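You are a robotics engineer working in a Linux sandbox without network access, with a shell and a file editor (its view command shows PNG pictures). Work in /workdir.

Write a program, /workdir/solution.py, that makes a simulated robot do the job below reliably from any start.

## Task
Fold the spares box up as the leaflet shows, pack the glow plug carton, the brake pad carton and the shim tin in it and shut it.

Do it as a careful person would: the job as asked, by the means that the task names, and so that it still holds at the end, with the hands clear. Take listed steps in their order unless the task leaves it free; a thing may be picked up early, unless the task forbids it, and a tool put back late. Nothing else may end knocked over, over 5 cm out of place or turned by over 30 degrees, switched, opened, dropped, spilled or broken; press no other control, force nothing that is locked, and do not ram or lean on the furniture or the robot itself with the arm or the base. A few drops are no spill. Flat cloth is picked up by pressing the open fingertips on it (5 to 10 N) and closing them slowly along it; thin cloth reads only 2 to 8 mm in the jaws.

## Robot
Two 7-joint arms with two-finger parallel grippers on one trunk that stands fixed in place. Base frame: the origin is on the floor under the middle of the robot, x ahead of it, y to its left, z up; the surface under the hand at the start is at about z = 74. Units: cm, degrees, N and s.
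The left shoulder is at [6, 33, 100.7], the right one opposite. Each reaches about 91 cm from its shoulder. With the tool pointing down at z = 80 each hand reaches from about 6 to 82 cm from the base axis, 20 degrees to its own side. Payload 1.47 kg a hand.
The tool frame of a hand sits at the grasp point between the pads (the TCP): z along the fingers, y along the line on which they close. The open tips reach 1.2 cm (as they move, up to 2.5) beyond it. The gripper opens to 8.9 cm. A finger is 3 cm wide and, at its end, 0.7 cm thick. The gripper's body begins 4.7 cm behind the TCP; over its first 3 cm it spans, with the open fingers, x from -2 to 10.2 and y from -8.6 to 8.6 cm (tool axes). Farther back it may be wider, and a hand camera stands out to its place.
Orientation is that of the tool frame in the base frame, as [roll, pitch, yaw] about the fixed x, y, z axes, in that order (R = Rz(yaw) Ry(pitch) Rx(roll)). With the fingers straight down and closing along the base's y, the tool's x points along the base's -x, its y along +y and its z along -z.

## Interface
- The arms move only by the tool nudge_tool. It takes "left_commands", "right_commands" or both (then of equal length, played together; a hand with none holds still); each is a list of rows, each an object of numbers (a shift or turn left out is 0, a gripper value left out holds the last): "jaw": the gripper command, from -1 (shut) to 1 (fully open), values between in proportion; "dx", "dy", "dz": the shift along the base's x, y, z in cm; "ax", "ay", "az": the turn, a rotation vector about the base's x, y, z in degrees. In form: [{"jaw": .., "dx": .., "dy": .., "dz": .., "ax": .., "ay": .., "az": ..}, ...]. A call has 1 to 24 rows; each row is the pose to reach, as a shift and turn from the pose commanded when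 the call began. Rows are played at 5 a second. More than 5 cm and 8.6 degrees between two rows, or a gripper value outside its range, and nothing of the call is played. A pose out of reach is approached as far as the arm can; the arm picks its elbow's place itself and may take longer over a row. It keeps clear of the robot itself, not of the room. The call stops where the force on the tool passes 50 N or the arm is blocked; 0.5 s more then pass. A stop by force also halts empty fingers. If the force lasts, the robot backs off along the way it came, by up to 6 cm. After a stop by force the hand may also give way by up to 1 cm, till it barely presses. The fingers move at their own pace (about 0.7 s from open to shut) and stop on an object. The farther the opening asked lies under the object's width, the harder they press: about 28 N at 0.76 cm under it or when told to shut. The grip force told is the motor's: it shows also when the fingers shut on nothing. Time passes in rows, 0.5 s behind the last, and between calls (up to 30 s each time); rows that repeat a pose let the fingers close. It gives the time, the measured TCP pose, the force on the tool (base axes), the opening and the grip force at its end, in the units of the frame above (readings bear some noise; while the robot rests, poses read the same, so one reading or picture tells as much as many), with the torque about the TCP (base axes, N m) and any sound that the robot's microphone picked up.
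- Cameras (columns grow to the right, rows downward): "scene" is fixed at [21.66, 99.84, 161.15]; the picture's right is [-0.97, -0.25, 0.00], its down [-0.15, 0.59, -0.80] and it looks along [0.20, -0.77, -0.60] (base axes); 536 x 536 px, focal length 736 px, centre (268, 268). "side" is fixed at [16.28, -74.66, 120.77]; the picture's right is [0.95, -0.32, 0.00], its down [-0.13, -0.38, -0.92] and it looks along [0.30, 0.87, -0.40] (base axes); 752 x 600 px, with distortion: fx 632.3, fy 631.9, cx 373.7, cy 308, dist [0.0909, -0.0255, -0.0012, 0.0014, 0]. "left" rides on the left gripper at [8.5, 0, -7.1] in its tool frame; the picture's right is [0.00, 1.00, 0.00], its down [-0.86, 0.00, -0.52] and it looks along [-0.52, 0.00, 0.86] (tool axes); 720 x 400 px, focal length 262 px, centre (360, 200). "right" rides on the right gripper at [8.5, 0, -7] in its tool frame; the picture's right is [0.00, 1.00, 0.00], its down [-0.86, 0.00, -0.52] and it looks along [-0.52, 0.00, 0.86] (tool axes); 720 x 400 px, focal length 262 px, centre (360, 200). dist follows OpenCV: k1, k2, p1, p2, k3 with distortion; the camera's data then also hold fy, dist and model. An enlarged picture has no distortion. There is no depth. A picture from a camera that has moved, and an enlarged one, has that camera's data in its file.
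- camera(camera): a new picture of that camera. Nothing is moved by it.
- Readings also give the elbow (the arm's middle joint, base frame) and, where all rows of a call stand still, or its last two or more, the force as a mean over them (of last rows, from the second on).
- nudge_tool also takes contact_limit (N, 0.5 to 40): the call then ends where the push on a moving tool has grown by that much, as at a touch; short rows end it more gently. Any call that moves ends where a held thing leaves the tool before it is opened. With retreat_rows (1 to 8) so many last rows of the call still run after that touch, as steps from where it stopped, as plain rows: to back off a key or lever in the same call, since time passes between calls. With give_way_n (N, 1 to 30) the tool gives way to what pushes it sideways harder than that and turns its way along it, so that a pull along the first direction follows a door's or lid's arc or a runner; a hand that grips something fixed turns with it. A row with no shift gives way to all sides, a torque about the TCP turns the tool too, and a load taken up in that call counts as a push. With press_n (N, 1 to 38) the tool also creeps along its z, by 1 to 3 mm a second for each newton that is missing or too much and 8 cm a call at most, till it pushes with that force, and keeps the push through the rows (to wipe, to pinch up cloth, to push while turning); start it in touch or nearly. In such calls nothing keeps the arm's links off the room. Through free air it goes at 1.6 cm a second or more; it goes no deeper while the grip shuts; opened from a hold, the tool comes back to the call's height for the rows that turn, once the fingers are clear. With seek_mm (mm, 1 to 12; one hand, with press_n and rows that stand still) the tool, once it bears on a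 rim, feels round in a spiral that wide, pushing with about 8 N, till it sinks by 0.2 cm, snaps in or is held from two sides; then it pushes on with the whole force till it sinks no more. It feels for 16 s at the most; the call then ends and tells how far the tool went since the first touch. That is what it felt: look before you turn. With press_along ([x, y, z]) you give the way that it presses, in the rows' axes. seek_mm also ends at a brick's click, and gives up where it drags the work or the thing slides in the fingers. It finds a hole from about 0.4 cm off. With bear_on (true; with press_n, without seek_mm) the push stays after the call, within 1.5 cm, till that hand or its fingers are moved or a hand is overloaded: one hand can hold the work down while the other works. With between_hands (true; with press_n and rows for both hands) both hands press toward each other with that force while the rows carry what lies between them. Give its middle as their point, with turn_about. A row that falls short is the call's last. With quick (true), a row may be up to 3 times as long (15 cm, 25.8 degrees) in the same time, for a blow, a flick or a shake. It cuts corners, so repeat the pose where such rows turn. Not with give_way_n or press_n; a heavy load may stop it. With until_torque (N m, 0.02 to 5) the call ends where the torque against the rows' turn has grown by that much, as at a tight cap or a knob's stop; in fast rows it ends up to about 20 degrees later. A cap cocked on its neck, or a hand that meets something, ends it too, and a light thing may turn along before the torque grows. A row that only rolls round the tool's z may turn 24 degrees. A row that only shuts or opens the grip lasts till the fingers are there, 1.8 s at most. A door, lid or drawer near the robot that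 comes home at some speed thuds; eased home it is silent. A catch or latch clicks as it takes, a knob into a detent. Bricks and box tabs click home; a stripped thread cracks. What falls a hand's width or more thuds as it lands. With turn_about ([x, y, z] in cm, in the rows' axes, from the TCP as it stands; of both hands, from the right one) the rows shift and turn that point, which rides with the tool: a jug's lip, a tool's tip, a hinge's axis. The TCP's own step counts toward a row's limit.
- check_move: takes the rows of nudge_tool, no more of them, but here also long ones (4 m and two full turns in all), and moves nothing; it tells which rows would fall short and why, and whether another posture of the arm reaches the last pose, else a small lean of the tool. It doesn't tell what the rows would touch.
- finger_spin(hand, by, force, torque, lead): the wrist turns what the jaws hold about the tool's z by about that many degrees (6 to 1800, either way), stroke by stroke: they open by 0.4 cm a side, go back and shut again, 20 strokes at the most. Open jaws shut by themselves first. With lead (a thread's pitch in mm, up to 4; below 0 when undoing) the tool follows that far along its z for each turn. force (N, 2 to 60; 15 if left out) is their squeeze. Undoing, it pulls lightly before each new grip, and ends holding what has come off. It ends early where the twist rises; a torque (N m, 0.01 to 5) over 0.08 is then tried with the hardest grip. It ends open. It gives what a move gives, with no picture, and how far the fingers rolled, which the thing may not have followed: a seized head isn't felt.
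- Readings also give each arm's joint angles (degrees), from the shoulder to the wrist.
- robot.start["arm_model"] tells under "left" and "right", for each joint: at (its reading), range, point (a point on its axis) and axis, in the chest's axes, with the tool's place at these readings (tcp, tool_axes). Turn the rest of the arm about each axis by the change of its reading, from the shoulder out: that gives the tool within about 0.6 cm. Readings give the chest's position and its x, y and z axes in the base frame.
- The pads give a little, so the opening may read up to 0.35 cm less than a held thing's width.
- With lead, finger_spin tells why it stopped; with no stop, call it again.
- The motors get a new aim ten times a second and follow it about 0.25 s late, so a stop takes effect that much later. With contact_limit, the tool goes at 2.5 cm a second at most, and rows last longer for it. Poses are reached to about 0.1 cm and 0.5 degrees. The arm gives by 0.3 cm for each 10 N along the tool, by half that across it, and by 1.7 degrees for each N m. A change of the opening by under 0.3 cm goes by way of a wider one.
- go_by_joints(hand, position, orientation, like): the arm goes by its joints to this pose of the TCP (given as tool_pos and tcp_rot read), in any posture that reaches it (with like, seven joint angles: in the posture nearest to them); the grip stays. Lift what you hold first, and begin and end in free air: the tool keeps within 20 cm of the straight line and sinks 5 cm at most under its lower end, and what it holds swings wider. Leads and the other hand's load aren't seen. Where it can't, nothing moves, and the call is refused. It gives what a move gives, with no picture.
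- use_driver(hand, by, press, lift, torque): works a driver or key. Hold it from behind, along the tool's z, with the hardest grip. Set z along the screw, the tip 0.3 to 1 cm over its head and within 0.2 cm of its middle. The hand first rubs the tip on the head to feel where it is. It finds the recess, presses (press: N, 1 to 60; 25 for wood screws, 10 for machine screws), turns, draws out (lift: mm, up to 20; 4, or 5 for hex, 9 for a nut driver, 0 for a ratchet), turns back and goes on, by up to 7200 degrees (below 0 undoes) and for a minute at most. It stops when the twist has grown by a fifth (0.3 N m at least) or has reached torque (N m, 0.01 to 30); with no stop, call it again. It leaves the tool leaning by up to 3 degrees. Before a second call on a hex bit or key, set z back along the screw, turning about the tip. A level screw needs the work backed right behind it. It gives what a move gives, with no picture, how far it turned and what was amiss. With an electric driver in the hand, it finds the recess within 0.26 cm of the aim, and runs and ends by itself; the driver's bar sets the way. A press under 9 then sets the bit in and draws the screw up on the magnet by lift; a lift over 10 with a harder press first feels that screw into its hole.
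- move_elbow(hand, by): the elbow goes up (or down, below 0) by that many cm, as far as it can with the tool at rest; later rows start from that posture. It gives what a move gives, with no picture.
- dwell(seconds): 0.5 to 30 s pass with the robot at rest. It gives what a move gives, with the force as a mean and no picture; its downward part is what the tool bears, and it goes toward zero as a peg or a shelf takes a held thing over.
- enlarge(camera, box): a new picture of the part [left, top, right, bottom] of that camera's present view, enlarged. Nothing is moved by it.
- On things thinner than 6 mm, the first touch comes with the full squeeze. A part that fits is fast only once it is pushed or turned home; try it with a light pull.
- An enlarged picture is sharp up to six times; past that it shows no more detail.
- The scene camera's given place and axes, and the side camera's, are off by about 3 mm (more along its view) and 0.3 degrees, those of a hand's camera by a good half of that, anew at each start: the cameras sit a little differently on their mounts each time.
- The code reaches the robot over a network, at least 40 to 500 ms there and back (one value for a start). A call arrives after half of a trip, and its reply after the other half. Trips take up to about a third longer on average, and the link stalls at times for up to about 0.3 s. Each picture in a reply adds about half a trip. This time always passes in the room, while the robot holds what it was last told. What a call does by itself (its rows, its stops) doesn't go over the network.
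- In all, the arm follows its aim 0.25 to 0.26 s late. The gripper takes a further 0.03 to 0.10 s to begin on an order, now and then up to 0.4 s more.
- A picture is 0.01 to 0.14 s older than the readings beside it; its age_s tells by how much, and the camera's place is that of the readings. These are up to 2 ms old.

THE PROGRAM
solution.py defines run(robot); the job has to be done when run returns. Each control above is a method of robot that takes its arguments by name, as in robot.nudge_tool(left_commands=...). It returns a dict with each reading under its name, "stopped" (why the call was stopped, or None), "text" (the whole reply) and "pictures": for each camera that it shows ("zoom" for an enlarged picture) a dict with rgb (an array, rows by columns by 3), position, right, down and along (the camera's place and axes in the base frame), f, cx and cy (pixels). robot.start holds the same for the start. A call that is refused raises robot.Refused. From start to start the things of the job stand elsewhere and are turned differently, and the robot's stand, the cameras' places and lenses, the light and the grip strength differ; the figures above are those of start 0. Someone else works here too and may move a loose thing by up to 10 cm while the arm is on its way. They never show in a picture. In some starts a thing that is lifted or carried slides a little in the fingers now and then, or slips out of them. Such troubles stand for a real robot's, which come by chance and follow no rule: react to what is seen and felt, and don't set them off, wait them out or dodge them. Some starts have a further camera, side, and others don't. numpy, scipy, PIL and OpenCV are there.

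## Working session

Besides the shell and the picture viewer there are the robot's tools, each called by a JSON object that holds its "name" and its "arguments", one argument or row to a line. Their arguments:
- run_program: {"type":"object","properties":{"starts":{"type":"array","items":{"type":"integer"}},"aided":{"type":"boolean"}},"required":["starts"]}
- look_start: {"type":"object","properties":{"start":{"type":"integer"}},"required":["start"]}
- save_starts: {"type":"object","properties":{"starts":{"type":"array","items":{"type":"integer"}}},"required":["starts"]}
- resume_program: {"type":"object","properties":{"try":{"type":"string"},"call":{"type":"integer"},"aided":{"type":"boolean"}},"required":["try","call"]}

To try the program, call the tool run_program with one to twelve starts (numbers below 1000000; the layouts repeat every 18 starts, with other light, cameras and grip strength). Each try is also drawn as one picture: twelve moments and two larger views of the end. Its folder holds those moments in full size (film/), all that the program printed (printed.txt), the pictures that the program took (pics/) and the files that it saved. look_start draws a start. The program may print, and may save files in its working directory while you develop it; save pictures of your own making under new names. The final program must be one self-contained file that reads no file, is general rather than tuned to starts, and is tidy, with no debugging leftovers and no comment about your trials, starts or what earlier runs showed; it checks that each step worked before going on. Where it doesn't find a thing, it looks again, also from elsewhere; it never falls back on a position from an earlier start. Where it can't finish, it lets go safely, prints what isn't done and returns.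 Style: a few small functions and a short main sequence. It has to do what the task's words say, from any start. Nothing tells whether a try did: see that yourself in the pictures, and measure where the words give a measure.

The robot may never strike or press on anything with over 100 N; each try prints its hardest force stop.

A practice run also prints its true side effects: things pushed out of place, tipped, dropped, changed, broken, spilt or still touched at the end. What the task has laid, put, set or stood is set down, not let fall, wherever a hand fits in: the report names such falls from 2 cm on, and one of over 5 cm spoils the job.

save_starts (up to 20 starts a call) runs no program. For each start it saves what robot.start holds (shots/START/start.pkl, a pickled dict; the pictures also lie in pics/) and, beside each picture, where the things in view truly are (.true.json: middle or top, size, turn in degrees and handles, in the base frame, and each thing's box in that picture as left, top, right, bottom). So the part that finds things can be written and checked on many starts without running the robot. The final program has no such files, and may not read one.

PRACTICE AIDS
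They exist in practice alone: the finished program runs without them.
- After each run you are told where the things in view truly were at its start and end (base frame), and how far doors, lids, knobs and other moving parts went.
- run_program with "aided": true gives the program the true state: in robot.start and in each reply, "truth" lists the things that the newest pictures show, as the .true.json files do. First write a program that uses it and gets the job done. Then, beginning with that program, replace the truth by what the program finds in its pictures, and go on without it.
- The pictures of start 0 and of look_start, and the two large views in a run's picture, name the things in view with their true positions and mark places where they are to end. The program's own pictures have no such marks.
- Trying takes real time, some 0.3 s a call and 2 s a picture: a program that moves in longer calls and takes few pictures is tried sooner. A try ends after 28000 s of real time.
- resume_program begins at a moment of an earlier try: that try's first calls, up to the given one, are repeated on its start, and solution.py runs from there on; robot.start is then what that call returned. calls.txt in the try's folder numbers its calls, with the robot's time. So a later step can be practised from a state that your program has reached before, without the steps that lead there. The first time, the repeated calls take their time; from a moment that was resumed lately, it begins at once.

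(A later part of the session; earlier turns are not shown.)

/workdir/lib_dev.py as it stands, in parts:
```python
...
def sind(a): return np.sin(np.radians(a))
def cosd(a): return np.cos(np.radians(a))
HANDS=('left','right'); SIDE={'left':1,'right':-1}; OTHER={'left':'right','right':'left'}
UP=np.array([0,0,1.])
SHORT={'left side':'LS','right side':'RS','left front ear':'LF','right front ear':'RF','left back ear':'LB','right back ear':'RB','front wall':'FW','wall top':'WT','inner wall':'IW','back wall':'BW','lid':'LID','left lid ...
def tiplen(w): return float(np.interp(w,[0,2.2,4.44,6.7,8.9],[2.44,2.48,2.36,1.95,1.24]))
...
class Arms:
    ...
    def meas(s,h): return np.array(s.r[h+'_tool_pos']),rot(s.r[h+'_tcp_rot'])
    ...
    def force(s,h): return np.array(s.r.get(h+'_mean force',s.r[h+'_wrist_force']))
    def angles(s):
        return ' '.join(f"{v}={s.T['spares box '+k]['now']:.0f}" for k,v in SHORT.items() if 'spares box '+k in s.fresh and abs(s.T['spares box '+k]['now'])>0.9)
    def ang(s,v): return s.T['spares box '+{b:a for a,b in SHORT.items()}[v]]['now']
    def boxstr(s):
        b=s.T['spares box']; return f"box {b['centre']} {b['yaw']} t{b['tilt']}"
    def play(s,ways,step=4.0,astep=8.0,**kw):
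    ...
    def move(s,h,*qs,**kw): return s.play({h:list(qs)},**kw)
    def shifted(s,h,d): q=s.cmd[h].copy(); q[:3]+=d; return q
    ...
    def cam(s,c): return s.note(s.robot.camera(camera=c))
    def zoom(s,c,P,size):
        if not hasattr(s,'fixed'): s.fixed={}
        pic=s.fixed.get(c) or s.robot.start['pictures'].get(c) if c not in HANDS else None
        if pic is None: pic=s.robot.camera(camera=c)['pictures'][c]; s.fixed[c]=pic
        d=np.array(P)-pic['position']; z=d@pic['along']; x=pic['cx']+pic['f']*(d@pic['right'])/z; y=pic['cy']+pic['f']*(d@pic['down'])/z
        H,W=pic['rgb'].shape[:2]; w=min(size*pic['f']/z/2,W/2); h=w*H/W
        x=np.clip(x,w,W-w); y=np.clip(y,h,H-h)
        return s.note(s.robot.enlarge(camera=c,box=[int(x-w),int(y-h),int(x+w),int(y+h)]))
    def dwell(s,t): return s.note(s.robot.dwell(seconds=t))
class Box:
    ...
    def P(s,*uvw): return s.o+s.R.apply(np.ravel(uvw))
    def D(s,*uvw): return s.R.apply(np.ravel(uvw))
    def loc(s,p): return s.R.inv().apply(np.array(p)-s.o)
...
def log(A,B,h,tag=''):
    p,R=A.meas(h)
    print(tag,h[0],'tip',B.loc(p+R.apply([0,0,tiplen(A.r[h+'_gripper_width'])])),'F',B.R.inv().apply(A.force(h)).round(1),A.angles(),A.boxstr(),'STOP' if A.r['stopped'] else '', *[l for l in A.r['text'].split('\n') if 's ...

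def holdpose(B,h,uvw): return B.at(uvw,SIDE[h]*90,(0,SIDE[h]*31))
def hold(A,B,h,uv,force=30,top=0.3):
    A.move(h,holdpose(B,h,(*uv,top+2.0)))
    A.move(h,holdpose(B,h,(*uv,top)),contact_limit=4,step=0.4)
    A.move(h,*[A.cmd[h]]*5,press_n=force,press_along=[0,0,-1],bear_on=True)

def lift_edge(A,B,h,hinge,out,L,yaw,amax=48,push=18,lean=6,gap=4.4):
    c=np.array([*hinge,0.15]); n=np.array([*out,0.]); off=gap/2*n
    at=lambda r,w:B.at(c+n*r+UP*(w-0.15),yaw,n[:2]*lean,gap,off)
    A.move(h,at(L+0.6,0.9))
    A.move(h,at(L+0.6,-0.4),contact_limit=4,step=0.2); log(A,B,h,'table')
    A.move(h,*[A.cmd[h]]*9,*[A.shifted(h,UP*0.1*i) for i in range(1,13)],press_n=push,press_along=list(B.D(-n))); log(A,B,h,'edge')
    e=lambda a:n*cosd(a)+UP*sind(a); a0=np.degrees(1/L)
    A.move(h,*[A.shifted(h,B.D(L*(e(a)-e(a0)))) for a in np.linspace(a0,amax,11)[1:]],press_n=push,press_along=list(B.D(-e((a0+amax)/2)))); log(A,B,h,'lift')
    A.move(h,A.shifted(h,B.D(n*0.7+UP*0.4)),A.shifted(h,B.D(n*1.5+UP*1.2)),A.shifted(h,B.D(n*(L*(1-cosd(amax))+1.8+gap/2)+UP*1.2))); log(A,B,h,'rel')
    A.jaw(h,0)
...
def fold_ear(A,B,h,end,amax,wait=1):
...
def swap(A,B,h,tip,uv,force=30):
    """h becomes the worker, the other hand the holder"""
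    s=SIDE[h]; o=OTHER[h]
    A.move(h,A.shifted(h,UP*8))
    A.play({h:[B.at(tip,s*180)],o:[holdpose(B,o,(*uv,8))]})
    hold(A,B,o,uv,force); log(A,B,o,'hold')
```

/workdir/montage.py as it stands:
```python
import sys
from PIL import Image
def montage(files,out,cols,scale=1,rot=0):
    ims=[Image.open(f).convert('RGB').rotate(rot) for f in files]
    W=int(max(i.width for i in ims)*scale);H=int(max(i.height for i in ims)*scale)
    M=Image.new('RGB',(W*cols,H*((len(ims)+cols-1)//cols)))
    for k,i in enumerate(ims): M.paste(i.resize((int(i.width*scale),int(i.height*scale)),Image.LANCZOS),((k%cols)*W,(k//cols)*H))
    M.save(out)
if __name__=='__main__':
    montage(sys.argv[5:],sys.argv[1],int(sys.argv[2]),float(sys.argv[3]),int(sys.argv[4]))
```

```bash
cd /workdir
python3 - <<'E'
s=open('/workdir/lib_dev.py').read()
a=s.index('def lift_edge'); b=s.index('FINGER=')
new='''def tip(A,B,h):
    p,R=A.meas(h); return B.loc(p+R.apply([0,0,tiplen(A.r[h+'_gripper_width'])]))
def settle(A,h,goal,n=2,fmax=25):
    for i in range(n):
        e=goal[:3]-A.meas(h)[0]
        if np.linalg.norm(e)<0.08 or np.linalg.norm(A.force(h))>fmax: break
        q=A.shifted(h,e); A.move(h,q,q)
def lift_edge(A,B,h,hinge,out,L,yaw,amax=48,push=17,lean=0,half=0.65,table=True):
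    c=np.array([*hinge,0.15]); n=np.array([*out,0.]); N=B.D(n)
    at=lambda r,w:B.at(c+n*r+UP*(w-0.15),yaw,n[:2]*lean,0,-half*n)
    A.move(h,at(L+0.6,2.5),at(L+0.6,0.7))
    A.move(h,at(L+0.6,-0.3),contact_limit=4,step=0.2)
    A.dirty[h]=False
    q=A.shifted(h,-UP*0.12); A.move(h,q,q)
    F0=A.force(h)@N
    A.move(h,A.shifted(h,-N*(0.6+push/30)),step=0.15)
    for i in range(4):
        f=A.force(h)@N
        if f>push-1.5: break
        q=A.shifted(h,-N*min(0.6,(push-f)/16)); A.move(h,q,q,step=0.15)
    log(A,B,h,'edge')
    p=A.meas(h)[0]; give=(p-A.cmd[h][:3])@N; q0=A.cmd[h].copy(); q0[:3]+=N*give; q0[2]=p[2]
    def arc(a,k=1):
        q=q0.copy(); q[:3]+=N*(L*(cosd(a)-1)-k*give*cosd(a))+UP*(L-k*push*0.02)*sind(a); return q
    A.move(h,*[arc(a) for a in np.r_[0,2,4,np.linspace(7,amax,15)]]); log(A,B,h,f'lift give {give:.2f}')
    ok=np.linalg.norm(A.force(h))>push*0.4
    q=arc(amax,0); q1=q.copy(); q1[:3]+=N*0.6+UP*0.3; q2=q.copy(); q2[:3]+=N*(L*(1-cosd(amax))+1.2)+UP*0.3
    A.move(h,q1,q2,step=1); log(A,B,h,'rel')
    return ok
def overfold(A,B,h,hinge,out,L,yaw,amax,wait=8,r=None):
    c=np.array([*hinge,0.15]); n=np.array([*out,0.]); r=r or L-0.8
    def at(x,w,lean): return B.at(c+n*x+UP*(w-0.15),yaw,n[:2]*lean,0,-0.65*n)
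    def arc(a): return at(r*cosd(a)+0.15*sind(a),0.15+r*sind(a)-0.15*cosd(a),np.interp(a,[20,60],[10,15]))
    A.move(h,at(L+0.8,0.4,10),at(L-0.3,0.4,10),*[arc(a) for a in np.linspace(20,amax,12)],arc(amax),arc(amax)); log(A,B,h,'max')
    settle(A,h,arc(amax)); log(A,B,h,'max')
    A.dwell(wait)
    A.move(h,*[at(r*cosd(a)+0.4,r*sind(a)+0.4,15) for a in np.arange(amax-10,80,-15)],at(2.2,r+0.3,15),at(2.5,7,15)); log(A,B,h,'back')
'''
open('/workdir/lib_dev.py','w').write(s[:a]+new+s[b:])
E
cat > exp.py <<'E'

def run(robot):
    A=Arms(robot); B=Box(A)
    A.play({h:[B.at((0,SIDE[h]*16,10),SIDE[h]*135)] for h in HANDS})
    for h in ('right','left'):
        s=SIDE[h]; o=OTHER[h]; B=Box(A)
        swap(A,B,h,(2,s*13.3,8),(1,-s*2.5),36)
        lift_edge(A,B,h,(2,s*7.6),(0,s),4.25,s*180)
        B=Box(A)
        overfold(A,B,h,(2,s*7.6),(0,s),4.25,s*180,138)
        A.cam(o)
    for h in ('left','right'):
        s=SIDE[h]; o=OTHER[h]; B=Box(A)
        if h=='right': swap(A,B,h,(-9,s*13,8),(0,-s*3),20)
        fold_ear(A,B,h,1,165)
        fold_ear(A,B,h,-1,165)
        A.move(h,B.at((-9,s*13,8),s*180))
        A.cam(o)
    A.zoom('side',B.P(0,0,2),36)
E
cat lib_dev.py exp.py > solution.py
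```

```text
(no output)
```

{"name": "run_program", "arguments": {
  "starts": [0],
  "aided": true
}}

```text
start 0: the program ran to its end; ended at 136 s after 64 calls; force stops 0; side effects: spares box is still touched; picture: runs/018_start0/film.png
truly, at the start (base frame, cm): spares box middle [42.0, -3.0, 74.1], turned -86.0 degrees; glow plug carton middle [30.9, 18.3, 74.9], turned -6.0 degrees; spares box inside top [42.2, -3.0, 74.3], turned -86.0 degrees; brake pad carton middle [39.6, 17.0, 74.9], turned -138.0 degrees; shim tin middle [38.9, -19.8, 74.9], turned -121.0 degrees; spares box right side middle [42.7, -12.8, 74.1], turned to 0.0 degrees (shut 90.0, open 0.0); spares box right back ear middle [52.0, -12.1, 74.1], turned to 0.0 degrees (shut 90.0, open 0.0); spares box right front ear middle [33.2, -13.4, 74.1], turned to -0.0 degrees (shut 90.0, open 0.0); spares box back wall middle [51.3, -2.4, 74.1], turned to -0.0 degrees (shut 90.0, open 0.0); spares box front wall middle [32.7, -3.7, 74.1], turned to -0.0 degrees (shut 90.0, open 0.0); spares box wall top middle [30.3, -3.8, 74.1], turned to -0.0 degrees (shut 90.0, open 0.0); spares box right lid wing middle [61.0, -10.5, 74.1], turned to 0.0 degrees (shut 90.0, open 0.0); spares box inner wall middle [27.8, -4.0, 74.1], turned to 0.0 degrees (shut 90.0, open 0.0); spares box lid middle [60.1, -1.8, 74.1], turned to 0.0 degrees (shut 90.0, open 0.0); spares box left side middle [41.4, 6.8, 74.1], turned to 0.0 degrees (shut 90.0, open 0.0); spares box left back ear middle [50.6, 7.4, 74.1], turned to 0.0 degrees (shut 90.0, open 0.0)
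truly, at the end (base frame, cm): spares box middle [42.7, -3.0, 74.1], turned -86.0 degrees; glow plug carton middle [30.9, 18.3, 74.9], turned -6.0 degrees; spares box inside top [42.9, -3.0, 74.3], turned -86.0 degrees; brake pad carton middle [39.6, 17.0, 74.9], turned -138.0 degrees; shim tin middle [38.9, -19.8, 74.9], turned -121.0 degrees; spares box left side middle [42.2, 5.0, 76.3], turned to 80.4 degrees (shut 90.0, open 0.0); spares box left back ear middle [49.1, 3.1, 76.7], turned to 90.8 degrees (shut 90.0, open 0.0); spares box left front ear middle [35.5, 1.9, 76.7], turned to 88.5 degrees (shut 90.0, open 0.0); spares box back wall middle [52.0, -2.3, 74.1], turned to 0.1 degrees (shut 90.0, open 0.0); spares box front wall middle [33.4, -3.6, 74.2], turned to 0.0 degrees (shut 90.0, open 0.0); spares box right front ear middle [36.3, -8.8, 76.7], turned to 90.4 degrees (shut 90.0, open 0.0); spares box right back ear middle [49.9, -8.1, 76.7], turned to 89.8 degrees (shut 90.0, open 0.0); spares box right side middle [43.3, -11.0, 76.3], turned to 80.3 degrees (shut 90.0, open 0.0); spares box wall top middle [30.9, -3.8, 74.2], turned to -0.0 degrees (shut 90.0, open 0.0); spares box inner wall middle [28.5, -4.0, 74.2], turned to -0.0 degrees (shut 90.0, open 0.0); spares box lid middle [60.8, -1.7, 74.2], turned to -0.1 degrees (shut 90.0, open 0.0)
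truly, parts that move: spares box right side turns from 90 (shut) to 0 (open) degrees: 0 at the start, 0 to 135.3 on the way, 80.3 at the end; spares box right back ear turns from 90 (shut) to 0 (open) degrees: 0 at the start, -2 to 162.5 on the way, 89.8 at the end; spares box right front ear turns from 90 (shut) to 0 (open) degrees: -0 at the start, -2 to 163.2 on the way, 90.4 at the end; spares box back wall turns from 90 (shut) to 0 (open) degrees: -0 at the start, -0 to 0.2 on the way, 0.1 at the end; spares box front wall turns from 90 (shut) to 0 (open) degrees: -0 at the start, -0 to -0 on the way, 0 at the end; spares box wall top turns from 90 (shut) to 0 (open) degrees: -0 at the start, -0 to -0 on the way, -0 at the end; spares box right lid wing turns from 90 (shut) to 0 (open) degrees: 0 at the start, 0 to 0 on the way, 0 at the end; spares box inner wall turns from 90 (shut) to 0 (open) degrees: 0 at the start, 0 to 0 on the way, -0 at the end
86.0 t0 
max r tip [ 2.09 -5.74  2.5 ] F [ 1.3 -0.9  5.2] RS=135 RF=-1 RB=-1 box [42.3, -3.1, 74.1] -86.0 t0 
back r tip [  2.08 -10.63   6.99] F [-0.9 -0.8  0. ] RS=80 RF=-1 RB=-1 box [42.3, -3.1, 74.1] -86.0 t0 
hold r tip [ 1.06 -2.43  0.98] F [-9.6 -5.9 28.7] RS=80 RF=-1 RB=-1 box [42.2, -3.0, 74.1] -86.0 t0 
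edge l tip [ 2.05 12.62 -0.01] F [-2.7 17.2  8.6] RS=80 RF=-1 RB=-1 box [42.3, -2.9, 74.1] -86.0 t0 
lift give 1.03 l tip [ 2.08 11.29  2.92] F [-2.  14.7  8.3] LS=45 RS=80 RF=-1 RB=-1 box [42.4, -3.0, 74.1] -86.0 t0 
rel l tip [ 1.98 13.75  3.38] F [-0.3 -0.4 -0.1] LS=18 RS=80 RF=-1 RB=-1 box [42.4, -3.0, 74.1] -86.0 t0 
max l tip [2.24 5.89 2.42] F [-1.   3.   3.2] LS=135 RS=80 RF=-1 RB=-1 box [42.5, -3.0, 74.1] -86.0 t0 
max l tip [2.07 5.81 2.45] F [2.9 3.9 3.1] LS=135 RS=80 LF=-2 RF=-1 LB=-2 RB=-1 box [42.5, -3.0, 74.1] -86.0 t0 
back l tip [ 2.04 10.94  6.79] F [ 0.3 -0.   0.9] LS=80 RS=80 LF=-1 RF=-1 LB=-1 RB=-1 box [42.5, -3.0, 74.1] -86.0 t0 
ear l tip [6.93 7.15 1.44] F [0.2 0.4 0.3] LS=84 RS=80 LF=-1 RF=-1 LB=115 RB=-1 box [42.6, -2.9, 74.1] -86.0 t0 
pinch l tip [4.86 7.18 1.37] F [1.4 2.6 0.7] LS=90 RS=80 LF=-1 RF=-1 LB=164 RB=-1 box [42.6, -2.9, 74.1] -86.0 t0 
back l tip [9.54 7.56 6.96] F [ 0.1 -0.3  0. ] LS=80 RS=80 LF=-1 RF=-1 LB=91 RB=-1 box [42.6, -2.9, 74.1] -86.0 t0 
ear l tip [-6.93  7.13  1.21] F [-0.5 -0.8  0.5] LS=86 RS=80 LF=113 RF=-1 LB=91 RB=-1 box [42.6, -2.9, 74.1] -86.0 t0 
pinch l tip [-4.81  7.22  1.2 ] F [-1.   2.3  0.6] LS=91 RS=80 LF=162 RF=-1 LB=91 RB=-1 box [42.7, -2.9, 74.1] -86.0 t0 
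back l tip [-9.51  7.58  7.04] F [-0.4 -0.2  1.1] LS=80 RS=80 LF=89 RF=-1 LB=91 RB=-1 box [42.7, -2.9, 74.1] -86.0 t0 
hold l tip [0.17 2.95 1.01] F [-4.4  3.7 17.2] LS=80 RS=80 LF=88 RF=-1 LB=91 RB=-1 box [42.6, -3.0, 74.1] -86.0 t0 
ear r tip [ 7.04 -7.09  1.23] F [ 0.5  0.1 -1.1] LS=80 RS=86 LF=88 LB=91 RB=110 box [42.6, -3.0, 74.1] -86.0 t0 
pinch r tip [ 4.86 -7.21  1.4 ] F [ 2.5 -0.6 -0.6] LS=80 RS=90 LF=88 RF=-1 LB=91 RB=162 box [42.6, -3.0, 74.1] -86.0 t0 
back r tip [ 9.43 -7.57  6.86] F [ 0.2 -0.4 -0.1] LS=80 RS=80 LF=88 LB=91 RB=90 box [42.6, -3.0, 74.1] -86.0 t0 
ear r tip [-7.05 -7.1   1.37] F [-0.9 -0.   0.7] LS=80 RS=86 LF=88 RF=115 LB=91 RB=90 box [42.6, -3.0, 74.1] -86.0 t0 
pinch r tip [-4.81 -7.17  1.34] F [-0.9 -1.7  0.7] LS=80 RS=90 LF=88 RF=163 LB=91 RB=90 box [42.7, -3.0, 74.1] -86.0 t0 
back r tip [-9.51 -7.6   7.05] F [-0.1  0.8 -0.7] LS=80 RS=80 LF=88 RF=90 LB=91 RB=90 box [42.7, -3.0, 74.1] -86.0 t0
```

```bash
cd /workdir
cp lib_dev.py lib_018.py; ls runs/018_start0/pics/*.png; tail -3 runs/018_start0/calls.txt; python3 montage.py tmp/a.png 2 1 0 $(ls runs/018_start0/pics/*zoom.png | tail -1) $(ls runs/018_start0/pics/*left.png | tail -1)
```

```text
runs/018_start0/pics/000_left.png
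runs/018_start0/pics/000_right.png
runs/018_start0/pics/000_scene.png
runs/018_start0/pics/000_side.png
runs/018_start0/pics/026_left.png
runs/018_start0/pics/050_right.png
runs/018_start0/pics/063_right.png
runs/018_start0/pics/083_left.png
runs/018_start0/pics/084_zoom.png
62 135.7 s nudge_tool
63 135.8 s camera
64 135.9 s enlarge
```

View /workdir/tmp/a.png

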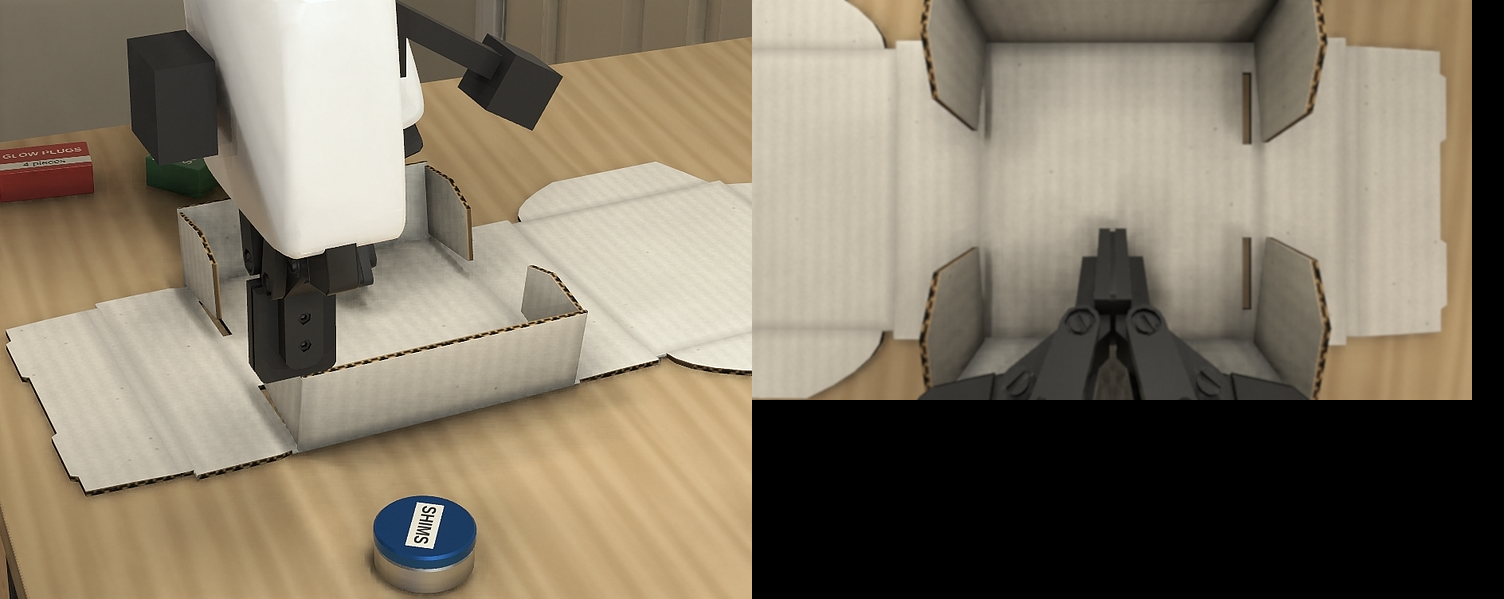

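```bash
cd /workdir && python3 - <<'E'
s=open('/workdir/lib_dev.py').read()
a=s.index('def lift_edge'); b=s.index('def overfold')
new='''def lift_edge(A,B,h,hinge,out,L,yaw,amax=48,push=17,lean=0,half=0.65,curl=0,parts=1,release=True):
    c=np.array([*hinge,0.15]); n=np.array([*out,0.]); N=B.D(n)
    at=lambda r,w:B.at(c+n*r+UP*(w-0.15),yaw,n[:2]*lean,0,-half*n)
    A.move(h,at(L+0.6,2.5),at(L+0.6,0.7))
    A.move(h,at(L+0.6,-0.3),contact_limit=4,step=0.2)
    A.dirty[h]=False
    q=A.shifted(h,-UP*0.12); A.move(h,q,q)
    A.move(h,A.shifted(h,-N*(0.6+push/30)),step=0.15)
    for i in range(4):
        f=A.force(h)@N
        if f>push-1.5: break
        q=A.shifted(h,-N*min(0.6,(push-f)/16)); A.move(h,q,q,step=0.15)
    log(A,B,h,'edge')
    p=A.meas(h)[0]; give=(p-A.cmd[h][:3])@N; q0=A.cmd[h].copy(); q0[:3]+=N*give; q0[2]=p[2]
    def arc(a,k=1):
        r=L-curl*a
        q=q0.copy(); q[:3]+=N*(r*cosd(a)-L-k*give*cosd(a))+UP*(r-k*push*0.02)*sind(a); return q
    for part in np.array_split(np.r_[0,1,2,4,np.linspace(6,amax,15)],parts):
        A.move(h,*[arc(a) for a in part]); log(A,B,h,f'lift {part[-1]:.0f} give {give:.2f}')
    ok=np.linalg.norm(A.force(h))>push*0.4
    if release:
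        q=arc(amax,0); q1=q.copy(); q1[:3]+=N*0.6+UP*0.3; q2=q.copy(); q2[:3]+=N*(L*(1-cosd(amax))+curl*amax+1.2)+UP*0.3
        A.move(h,q1,q2,step=1); log(A,B,h,'rel')
    return ok
'''
s=s[:a]+new+s[b:]
s=s.replace("return f\"box {b['centre']} {b['yaw']} t{b['tilt']}\"","return f\"box {b['centre'][0]},{b['centre'][1]} {b['yaw']:.0f}\"+(f\" t{b['tilt']}\" if b['tilt'] else '')")
s=s.replace("def angles(s):\n        return ' '.join(f\"{v}={s.T['spares box '+k]['now']:.0f}\" for k,v in SHORT.items() if 'spares box '+k in s.fresh and abs(s.T['spares box '+k]['now'])>0.9)",
"def angles(s):\n        if not hasattr(s,'last'): s.last={}\n        now={v:s.T['spares box '+k]['now'] for k,v in SHORT.items() if 'spares box '+k in s.fresh}\n        ch={k:v for k,v in now.items() if abs(v-s.last.get(k,0))>1.4}; s.last.update(ch)\n        return ' '.join(f'{k}={v:.0f}' for k,v in ch.items())")
open('/workdir/lib_dev.py','w').write(s)
E
cat > exp.py <<'E'

def run(robot):
    A=Arms(robot); A.cam('left'); A.cam('side'); B=Box(A)
    h='right'; s=-1; o='left'
    A.move(o,A.shifted(o,UP*2.5)); hold(A,B,o,(2.5,2.5),36); log(A,B,o,'hold')
    A.move(h,B.at((-17,0,7),s*90))
    lift_edge(A,B,h,(-7.15,0),(-1,0),8.9,s*90,amax=45,push=9,curl=0.015,parts=5)
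    A.zoom('side',B.P(-8,0,2),30)
E
cat lib_dev.py exp.py > solution.py
```

```text
(no output)
```

{"name": "resume_program", "arguments": {
  "try": "018_start0",
  "call": 64,
  "aided": true
}}

```text
start 0: the program ran to its end; ended at 161 s after 21 calls; force stops 0; side effects: spares box is still touched; picture: runs/019_start0/film.png
truly, at the start (base frame, cm): spares box middle [42.0, -3.0, 74.1], turned -86.0 degrees; glow plug carton middle [30.9, 18.3, 74.9], turned -6.0 degrees; spares box inside top [42.2, -3.0, 74.3], turned -86.0 degrees; brake pad carton middle [39.6, 17.0, 74.9], turned -138.0 degrees; shim tin middle [38.9, -19.8, 74.9], turned -121.0 degrees; spares box right side middle [42.7, -12.8, 74.1], turned to 0.0 degrees (shut 90.0, open 0.0); spares box right back ear middle [52.0, -12.1, 74.1], turned to 0.0 degrees (shut 90.0, open 0.0); spares box right front ear middle [33.2, -13.4, 74.1], turned to -0.0 degrees (shut 90.0, open 0.0); spares box back wall middle [51.3, -2.4, 74.1], turned to -0.0 degrees (shut 90.0, open 0.0); spares box front wall middle [32.7, -3.7, 74.1], turned to -0.0 degrees (shut 90.0, open 0.0); spares box wall top middle [30.3, -3.8, 74.1], turned to -0.0 degrees (shut 90.0, open 0.0); spares box right lid wing middle [61.0, -10.5, 74.1], turned to 0.0 degrees (shut 90.0, open 0.0); spares box inner wall middle [27.8, -4.0, 74.1], turned to 0.0 degrees (shut 90.0, open 0.0); spares box lid middle [60.1, -1.8, 74.1], turned to 0.0 degrees (shut 90.0, open 0.0); spares box left side middle [41.4, 6.8, 74.1], turned to 0.0 degrees (shut 90.0, open 0.0); spares box left back ear middle [50.6, 7.4, 74.1], turned to 0.0 degrees (shut 90.0, open 0.0)
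truly, at the end (base frame, cm): spares box middle [43.2, -3.2, 74.1], turned -86.0 degrees; glow plug carton middle [30.9, 18.3, 74.9], turned -6.0 degrees; spares box inside top [43.4, -3.2, 74.3], turned -86.0 degrees; brake pad carton middle [39.6, 17.0, 74.9], turned -138.0 degrees; shim tin middle [38.9, -19.8, 74.9], turned -121.0 degrees; spares box left back ear middle [49.6, 2.8, 76.7], turned to 90.7 degrees (shut 90.0, open 0.0); spares box left side middle [42.7, 4.8, 76.3], turned to 80.4 degrees (shut 90.0, open 0.0); spares box back wall middle [52.5, -2.6, 74.1], turned to 0.2 degrees (shut 90.0, open 0.0); spares box inner wall middle [29.0, -4.2, 74.3], turned to -1.6 degrees (shut 90.0, open 0.0); spares box left front ear middle [36.0, 1.6, 76.7], turned to 88.5 degrees (shut 90.0, open 0.0); spares box right back ear middle [50.4, -8.3, 76.7], turned to 89.8 degrees (shut 90.0, open 0.0); spares box wall top middle [31.4, -4.1, 74.2], turned to 5.1 degrees (shut 90.0, open 0.0); spares box right side middle [43.8, -11.2, 76.3], turned to 80.2 degrees (shut 90.0, open 0.0); spares box front wall middle [33.9, -3.9, 74.2], turned to -0.0 degrees (shut 90.0, open 0.0); spares box right front ear middle [36.8, -9.0, 76.7], turned to 90.4 degrees (shut 90.0, open 0.0); spares box lid middle [61.3, -2.0, 74.2], turned to -0.1 degrees (shut 90.0, open 0.0)
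truly, parts that move: spares box right side turns from 90 (shut) to 0 (open) degrees: 0 at the start, 0 to 135.3 on the way, 80.2 at the end; spares box right back ear turns from 90 (shut) to 0 (open) degrees: 0 at the start, -2 to 162.5 on the way, 89.8 at the end; spares box right front ear turns from 90 (shut) to 0 (open) degrees: -0 at the start, -2 to 163.2 on the way, 90.4 at the end; spares box back wall turns from 90 (shut) to 0 (open) degrees: -0 at the start, -0 to 0.3 on the way, 0.2 at the end; spares box front wall turns from 90 (shut) to 0 (open) degrees: -0 at the start, -0 to 11.1 on the way, -0 at the end; spares box wall top turns from 90 (shut) to 0 (open) degrees: -0 at the start, -0 to 12.6 on the way, 5.1 at the end; spares box right lid wing turns from 90 (shut) to 0 (open) degrees: 0 at the start, 0 to 0 on the way, 0 at the end; spares box inner wall turns from 90 (shut) to 0 (open) degrees: 0 at the start, -1.6 to 11.5 on the way, -1.6 at the end
hold l tip [2.6  2.42 0.97] F [-8.9  7.4 28. ] LS=80 RS=80 LF=88 RF=90 LB=91 RB=90 box 42.8,-3.0 -86 
edge r tip [-16.55  -0.01   0.  ] F [-8.3 -1.   7.9]  box 43.0,-3.1 -86 
lift 4 give 0.26 r tip [-16.42  -0.09   0.43] F [-5.9  1.  -0.5] FW=2 box 43.1,-3.2 -86 
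lift 14 give 0.26 r tip [-16.15  -0.16   1.88] F [-5.3 -0.   0.3] FW=7 WT=6 IW=5 box 43.1,-3.2 -86 
lift 26 give 0.26 r tip [-15.46  -0.17   3.44] F [-7.8  0.9  0.9] FW=11 WT=13 IW=12 box 43.2,-3.2 -86 
lift 37 give 0.26 r tip [-14.01  -0.08   4.9 ] F [ 0.1  0.7 -0.5] FW=-0 WT=5 IW=-2 box 43.2,-3.2 -86 
lift 45 give 0.26 r tip [-13.27  -0.02   5.66] F [ 0.3 -0.4 -0.7]  box 43.2,-3.2 -86 
rel r tip [-17.94  -0.02   6.07] F [-0.1 -0.2 -0.2]  box 43.2,-3.2 -86
```

```bash
cd /workdir
python3 - <<'E'
s=open('/workdir/lib_dev.py').read()
s=s.replace("curl=0,parts=1,release=True):","curl=0,parts=1,release=True,first=None):\n    first=first or push")
s=s.replace("-N*(0.6+push/30)","-N*(0.6+first/30)").replace("if f>push-1.5: break","if f>first-1.5: break").replace("(push-f)/16","(first-f)/16")
s=s.replace("r=L-curl*a\n","r=L-curl*a; g=give*np.interp(a,[0,20],[1,push/first])\n").replace("k*give*cosd(a)","k*g*cosd(a)").replace("r-k*push*0.02","r-k*push*0.028")
open('/workdir/lib_dev.py','w').write(s)
E
cat > exp.py <<'E'

def run(robot):
    A=Arms(robot); A.cam('left'); A.cam('side'); B=Box(A)
    h='right'; s=-1; o='left'
    A.move(o,A.shifted(o,UP*2.5)); hold(A,B,o,(2.5,2.5),36); log(A,B,o,'hold')
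    A.move(h,B.at((-17,0,7),s*90))
    B=Box(A)
    lift_edge(A,B,h,(-11.8,0),(-1,0),4.25,s*90,amax=75,push=18,first=10,parts=5)
    A.zoom('side',B.P(-8,0,2),30)
    B=Box(A)
    def at(u,w,lean,gap): return B.at((u,0,w),s*90,(-lean,0),gap,(gap/2+0.33,0,0))
    A.move(h,at(-17.3,4,15,0),at(-17.3,0.4,15,0))
    for p in [(-16.2,0.4,15,0),(-15.5,1.0,15,0),(-14.3,1.8,15,0),(-12.3,2.6,15,0),(-10.3,3.1,15,0),(-8.5,3.4,15,0),(-7.7,3.6,15,0)]:
        A.move(h,at(*p),step=0.5); log(A,B,h,str(p))
    A.zoom('side',B.P(-8,0,2),30)
E
cat lib_dev.py exp.py > solution.py
```

```text
(no output)
```

{"name": "resume_program", "arguments": {
  "try": "018_start0",
  "call": 64,
  "aided": true
}}

```text
start 0: the program ran to its end; ended at 169 s after 28 calls; force stops 0; side effects: spares box is still touched; spares box inner is still touched; picture: runs/020_start0/film.png
truly, at the start (base frame, cm): spares box middle [42.0, -3.0, 74.1], turned -86.0 degrees; glow plug carton middle [30.9, 18.3, 74.9], turned -6.0 degrees; spares box inside top [42.2, -3.0, 74.3], turned -86.0 degrees; brake pad carton middle [39.6, 17.0, 74.9], turned -138.0 degrees; shim tin middle [38.9, -19.8, 74.9], turned -121.0 degrees; spares box right side middle [42.7, -12.8, 74.1], turned to 0.0 degrees (shut 90.0, open 0.0); spares box right back ear middle [52.0, -12.1, 74.1], turned to 0.0 degrees (shut 90.0, open 0.0); spares box right front ear middle [33.2, -13.4, 74.1], turned to -0.0 degrees (shut 90.0, open 0.0); spares box back wall middle [51.3, -2.4, 74.1], turned to -0.0 degrees (shut 90.0, open 0.0); spares box front wall middle [32.7, -3.7, 74.1], turned to -0.0 degrees (shut 90.0, open 0.0); spares box wall top middle [30.3, -3.8, 74.1], turned to -0.0 degrees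 (shut 90.0, open 0.0); spares box right lid wing middle [61.0, -10.5, 74.1], turned to 0.0 degrees (shut 90.0, open 0.0); spares box inner wall middle [27.8, -4.0, 74.1], turned to 0.0 degrees (shut 90.0, open 0.0); spares box lid middle [60.1, -1.8, 74.1], turned to 0.0 degrees (shut 90.0, open 0.0); spares box left side middle [41.4, 6.8, 74.1], turned to 0.0 degrees (shut 90.0, open 0.0); spares box left back ear middle [50.6, 7.4, 74.1], turned to 0.0 degrees (shut 90.0, open 0.0)
truly, at the end (base frame, cm): spares box middle [43.4, -3.2, 74.1], turned -86.0 degrees; glow plug carton middle [30.9, 18.3, 74.9], turned -6.0 degrees; spares box inside top [43.6, -3.2, 74.3], turned -86.0 degrees; brake pad carton middle [39.6, 17.0, 74.9], turned -138.0 degrees; shim tin middle [38.9, -19.8, 74.9], turned -121.0 degrees; spares box inner wall middle [34.1, -3.9, 76.6], turned to 58.2 degrees (shut 90.0, open 0.0); spares box left back ear middle [49.8, 2.8, 76.7], turned to 90.7 degrees (shut 90.0, open 0.0); spares box left side middle [42.9, 4.7, 76.3], turned to 80.4 degrees (shut 90.0, open 0.0); spares box wall top middle [32.1, -4.1, 75.3], turned to 85.3 degrees (shut 90.0, open 0.0); spares box front wall middle [34.2, -3.9, 74.6], turned to 11.0 degrees (shut 90.0, open 0.0); spares box left front ear middle [36.2, 1.6, 76.7], turned to 88.5 degrees (shut 90.0, open 0.0); spares box right front ear middle [37.0, -9.1, 76.7], turned to 90.4 degrees (shut 90.0, open 0.0); spares box back wall middle [52.7, -2.6, 74.1], turned to 0.2 degrees (shut 90.0, open 0.0); spares box right back ear middle [50.6, -8.4, 76.7], turned to 89.7 degrees (shut 90.0, open 0.0); spares box right side middle [44.0, -11.2, 76.3], turned to 80.2 degrees (shut 90.0, open 0.0);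 spares box lid middle [61.5, -2.0, 74.2], turned to -0.1 degrees (shut 90.0, open 0.0)
truly, parts that move: spares box right side turns from 90 (shut) to 0 (open) degrees: 0 at the start, 0 to 80.3 on the way, 80.2 at the end; spares box right back ear turns from 90 (shut) to 0 (open) degrees: 0 at the start, 0 to 89.8 on the way, 89.7 at the end; spares box right front ear turns from 90 (shut) to 0 (open) degrees: -0 at the start, -0 to 90.4 on the way, 90.4 at the end; spares box back wall turns from 90 (shut) to 0 (open) degrees: -0 at the start, -0 to 0.3 on the way, 0.2 at the end; spares box front wall turns from 90 (shut) to 0 (open) degrees: -0 at the start, -0.2 to 17.4 on the way, 11 at the end; spares box wall top turns from 90 (shut) to 0 (open) degrees: -0 at the start, -0 to 85.4 on the way, 85.3 at the end; spares box right lid wing turns from 90 (shut) to 0 (open) degrees: 0 at the start, 0 to 0 on the way, 0 at the end; spares box inner wall turns from 90 (shut) to 0 (open) degrees: 0 at the start, 0 to 62.2 on the way, 58.2 at the end
hold l tip [2.56 2.41 0.97] F [-9.   7.3 28. ] LS=80 RS=80 LF=88 RF=90 LB=91 RB=90 box 42.8,-3.0 -86 
edge r tip [-16.71  -0.08   0.  ] F [-9.5 -0.6  5.4]  box 43.0,-3.2 -86 
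lift 4 give 0.28 r tip [-16.64  -0.17   0.06] F [-6.6  0.1 -0.6]  box 43.1,-3.2 -86 
lift 21 give 0.28 r tip [-16.39  -0.21   1.21] F [-8.9 -0.6  1.2] FW=3 WT=5 IW=4 box 43.2,-3.2 -86 
lift 40 give 0.28 r tip [-15.88  -0.26   2.23] F [-11.1  -2.6   2.2] WT=11 IW=11 box 43.3,-3.2 -86 
lift 60 give 0.28 r tip [-14.88  -0.26   3.23] F [-11.6  -4.7   5.9] FW=-0 WT=23 IW=24 box 43.4,-3.2 -86 
lift 75 give 0.28 r tip [-13.77  -0.22   3.9 ] F [-8.6 -5.  12.3] WT=19 IW=48 box 43.4,-3.2 -86 
rel r tip [-17.86  -0.21   4.37] F [ 0.7 -0.6  0.5] WT=7 IW=20 box 43.4,-3.2 -86 
(-16.2, 0.4, 15, 0) r tip [-16.6   -0.01   0.25] F [-2.2 -1.4 -0.3] WT=8 IW=22 box 43.4,-3.2 -86 
(-15.5, 1.0, 15, 0) r tip [-15.99   0.02   0.86] F [-2.4  0.7 -0.5] WT=12 IW=30 box 43.4,-3.2 -86 
(-14.3, 1.8, 15, 0) r tip [-14.74  -0.04   1.77] F [-2.9  0.4  0.9] FW=7 WT=17 IW=38 box 43.4,-3.2 -86 
(-12.3, 2.6, 15, 0) r tip [-12.92  -0.12   2.48] F [-6.7 -0.1  1.3] FW=12 WT=27 IW=55 box 43.4,-3.2 -86 
(-10.3, 3.1, 15, 0) r tip [-10.77   0.03   3.03] F [-5.6 -0.8  1.8] FW=17 WT=60 IW=62 box 43.4,-3.2 -86 
(-8.5, 3.4, 15, 0) r tip [-8.77 -0.08  3.3 ] F [-2.8  0.8  0.8] FW=12 WT=81 IW=60 box 43.4,-3.2 -86 
(-7.7, 3.6, 15, 0) r tip [-8.06 -0.04  3.41] F [-1.5  0.   0.3] WT=85 box 43.4,-3.2 -86
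```

```bash
cd /workdir && python3 montage.py tmp/a.png 2 1 0 $(ls runs/020_start0/pics/*zoom.png | tail -2)
```

```text
(no output)
```

View /workdir/tmp/a.png

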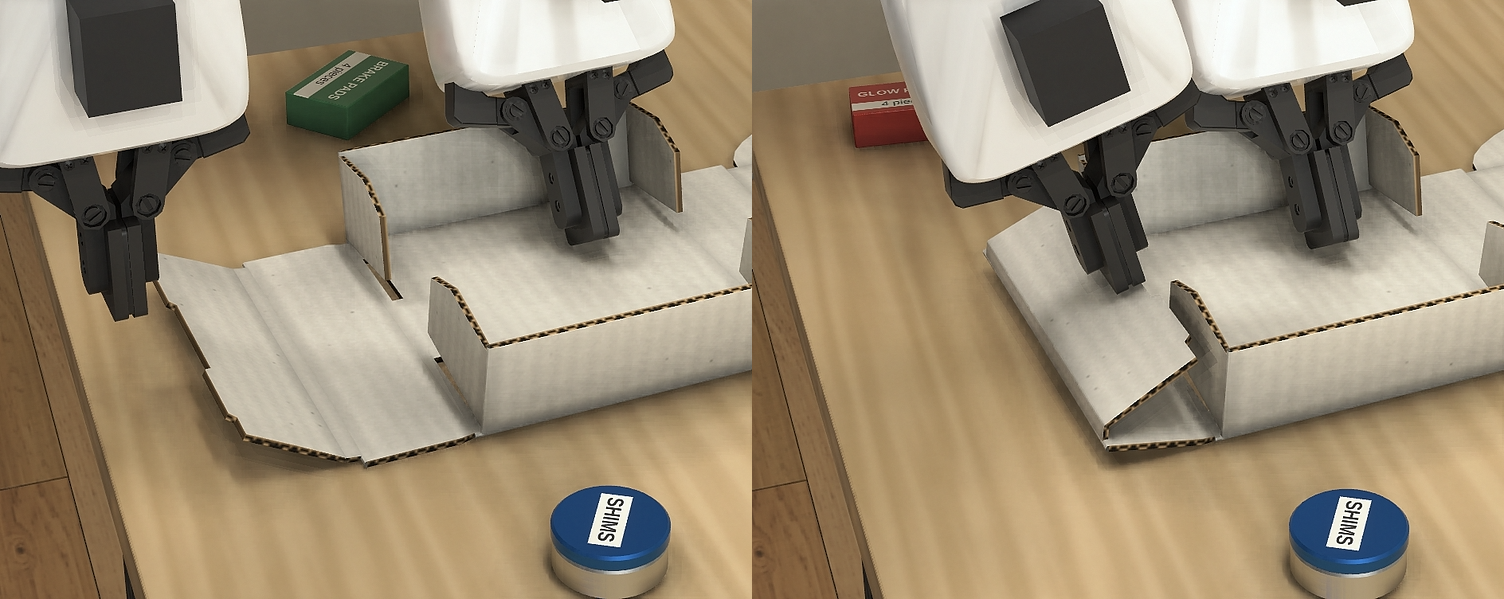

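```bash
cd /workdir
python3 - <<'E'
s=open('/workdir/lib_dev.py').read()
a=s.index('def hold('); b=s.index('def tip(')
new='''def hold(A,B,h,uv,force=30,top=0.3,side=(0,0)):
    A.move(h,holdpose(B,h,(*uv,top+2.0)))
    A.move(h,holdpose(B,h,(*uv,top)),contact_limit=4,step=0.4)
    A.dirty[h]=False
    want=B.D(*side,force)
    for k in (0.35,0.7,1,1):
        q=A.shifted(h,(A.force(h)-want*k)*[0.03,0.04,0.028]); A.move(h,q,q,q)
'''
s=s[:a]+new+s[b:]
open('/workdir/lib_dev.py','w').write(s)
E
cat > exp.py <<'E'

def run(robot):
    A=Arms(robot); A.cam('left'); A.cam('side'); B=Box(A)
    h='right'; s=-1; o='left'
    A.move(o,A.shifted(o,UP*2.5)); hold(A,B,o,(3,2.5),32,side=(3,0)); log(A,B,o,'hold')
    A.move(h,B.at((-17,0,7),s*90))
    B=Box(A)
    lift_edge(A,B,h,(-11.8,0),(-1,0),4.25,s*90,amax=70,push=19,first=10,parts=2)
    B=Box(A)
    def at(u,w,lean,gap): return B.at((u,0,w),s*90,(-lean,0),gap,(gap/2+0.65,0,0))
    A.move(h,at(-17.0,4,25,0),at(-17.0,0.7,25,0))
    for p in [(-15,0.7),(-13.3,0.7),(-12.3,0.8),(-11.6,1.3),(-10.6,2.1),(-9.4,2.8),(-8.2,3.2),(-7.2,3.4)]:
        A.move(h,at(*p,25,0),step=0.5); log(A,B,h,str(p))
    A.zoom('side',B.P(-8,0,2),30)
E
cat lib_dev.py exp.py > solution.py
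```

```text
(no output)
```

{"name": "resume_program", "arguments": {
  "try": "018_start0",
  "call": 64,
  "aided": true
}}

```text
start 0: the program ran to its end; ended at 176 s after 32 calls; force stops 0; side effects: spares box is still touched; picture: runs/021_start0/film.png
truly, at the start (base frame, cm): spares box middle [42.0, -3.0, 74.1], turned -86.0 degrees; glow plug carton middle [30.9, 18.3, 74.9], turned -6.0 degrees; spares box inside top [42.2, -3.0, 74.3], turned -86.0 degrees; brake pad carton middle [39.6, 17.0, 74.9], turned -138.0 degrees; shim tin middle [38.9, -19.8, 74.9], turned -121.0 degrees; spares box right side middle [42.7, -12.8, 74.1], turned to 0.0 degrees (shut 90.0, open 0.0); spares box right back ear middle [52.0, -12.1, 74.1], turned to 0.0 degrees (shut 90.0, open 0.0); spares box right front ear middle [33.2, -13.4, 74.1], turned to -0.0 degrees (shut 90.0, open 0.0); spares box back wall middle [51.3, -2.4, 74.1], turned to -0.0 degrees (shut 90.0, open 0.0); spares box front wall middle [32.7, -3.7, 74.1], turned to -0.0 degrees (shut 90.0, open 0.0); spares box wall top middle [30.3, -3.8, 74.1], turned to -0.0 degrees (shut 90.0, open 0.0); spares box right lid wing middle [61.0, -10.5, 74.1], turned to 0.0 degrees (shut 90.0, open 0.0); spares box inner wall middle [27.8, -4.0, 74.1], turned to 0.0 degrees (shut 90.0, open 0.0); spares box lid middle [60.1, -1.8, 74.1], turned to 0.0 degrees (shut 90.0, open 0.0); spares box left side middle [41.4, 6.8, 74.1], turned to 0.0 degrees (shut 90.0, open 0.0); spares box left back ear middle [50.6, 7.4, 74.1], turned to 0.0 degrees (shut 90.0, open 0.0)
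truly, at the end (base frame, cm): spares box middle [44.3, -2.8, 74.1], turned -85.0 degrees; glow plug carton middle [30.9, 18.3, 74.9], turned -6.0 degrees; spares box inside top [44.5, -2.8, 74.3], turned -85.0 degrees; brake pad carton middle [39.6, 17.0, 74.9], turned -138.0 degrees; shim tin middle [38.9, -19.8, 74.9], turned -121.0 degrees; spares box left side middle [43.6, 5.2, 76.3], turned to 80.4 degrees (shut 90.0, open 0.0); spares box front wall middle [35.0, -3.6, 74.2], turned to 0.0 degrees (shut 90.0, open 0.0); spares box left back ear middle [50.6, 3.4, 76.7], turned to 90.6 degrees (shut 90.0, open 0.0); spares box wall top middle [32.5, -3.8, 74.2], turned to -0.0 degrees (shut 90.0, open 0.0); spares box right front ear middle [38.0, -8.7, 76.7], turned to 90.3 degrees (shut 90.0, open 0.0); spares box left front ear middle [37.0, 1.9, 76.7], turned to 88.4 degrees (shut 90.0, open 0.0); spares box inner wall middle [30.1, -4.0, 74.2], turned to 0.1 degrees (shut 90.0, open 0.0); spares box back wall middle [53.6, -2.0, 74.1], turned to 0.0 degrees (shut 90.0, open 0.0); spares box right back ear middle [51.6, -7.8, 76.7], turned to 89.7 degrees (shut 90.0, open 0.0); spares box right side middle [45.0, -10.8, 76.3], turned to 80.2 degrees (shut 90.0, open 0.0); spares box lid middle [62.4, -1.3, 74.2], turned to -0.0 degrees (shut 90.0, open 0.0)
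truly, parts that move: spares box right side turns from 90 (shut) to 0 (open) degrees: 0 at the start, 0 to 80.3 on the way, 80.2 at the end; spares box right back ear turns from 90 (shut) to 0 (open) degrees: 0 at the start, 0 to 89.8 on the way, 89.7 at the end; spares box right front ear turns from 90 (shut) to 0 (open) degrees: -0 at the start, -0 to 90.4 on the way, 90.3 at the end; spares box back wall turns from 90 (shut) to 0 (open) degrees: -0 at the start, -0 to 0.2 on the way, 0 at the end; spares box front wall turns from 90 (shut) to 0 (open) degrees: -0 at the start, -0 to 0.1 on the way, 0 at the end; spares box wall top turns from 90 (shut) to 0 (open) degrees: -0 at the start, -0 to 0.9 on the way, -0 at the end; spares box right lid wing turns from 90 (shut) to 0 (open) degrees: 0 at the start, 0 to 0 on the way, 0 at the end; spares box inner wall turns from 90 (shut) to 0 (open) degrees: 0 at the start, 0 to 1.1 on the way, 0.1 at the end
hold l tip [3.01 2.44 1.02] F [-2.4  3.4 27.7] LS=80 RS=80 LF=88 RF=90 LB=91 RB=90 box 42.7,-3.0 -86 
edge r tip [-15.72   0.03  -0.01] F [-6.5 -1.2  6.7]  box 43.8,-2.8 -85 
lift 29 give 0.17 r tip [-14.87  -0.03   1.8 ] F [ 0.5  0.9 -0.8]  box 44.3,-2.8 -85 
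lift 70 give 0.17 r tip [-12.71  -0.03   3.41] F [-0.5 -0.1 -0.4]  box 44.3,-2.8 -85 
rel r tip [-16.86  -0.04   4.24] F [-1.4 -0.7 -0.6]  box 44.3,-2.8 -85 
(-15, 0.7) r tip [-15.55   0.02   0.45] F [-3.6 -0.4  4.7]  box 44.3,-2.8 -85 
(-13.3, 0.7) r tip [-13.88  -0.01   0.46] F [-2.8  0.1  4.5]  box 44.3,-2.8 -85 
(-12.3, 0.8) r tip [-12.9    0.08   0.44] F [-2.3 -0.1  5. ]  box 44.3,-2.8 -85 
(-11.6, 1.3) r tip [-12.09   0.02   0.9 ] F [-0.1 -0.8  0.5]  box 44.3,-2.8 -85 
(-10.6, 2.1) r tip [-11.1    0.05   1.68] F [ 0.3 -0.8  0. ]  box 44.3,-2.8 -85 
(-9.4, 2.8) r tip [-9.84  0.05  2.43] F [ 0.2  0.2 -0.5]  box 44.3,-2.8 -85 
(-8.2, 3.2) r tip [-8.69 -0.09  2.83] F [-0.2  0.1 -0.4]  box 44.3,-2.8 -85 
(-7.2, 3.4) r tip [-7.64 -0.04  3.  ] F [-0.5  0.5 -0.3]  box 44.3,-2.8 -85
```

```bash
cd /workdir && python3 - <<'E'
s=open('/workdir/lib_dev.py').read()
s=s.replace("q=A.shifted(h,(A.force(h)-want*k)*[0.03,0.04,0.028]); A.move(h,q,q,q)\n","q=A.shifted(h,(A.force(h)-want*k)*[0.03,0.04,0.028]); A.move(h,q,q,q); print(B.R.inv().apply(A.force(h)).round(0),end='')\n    A.dwell(2); print('after dwell',B.R.inv().apply(A.force(h)).round(0))\n    A.move(h,*[A.cmd[h]]*4,press_n=force,press_along=[0,0,-1],bear_on=True)\n")
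s=s.replace("'F',B.R.inv().apply(A.force(h)).round(1),","'F',B.R.inv().apply(A.force(h)).round(0),'o',B.R.inv().apply(A.force(OTHER[h])).round(0),")
open('/workdir/lib_dev.py','w').write(s)
E
cat lib_dev.py exp.py > solution.py
```

```text
(no output)
```

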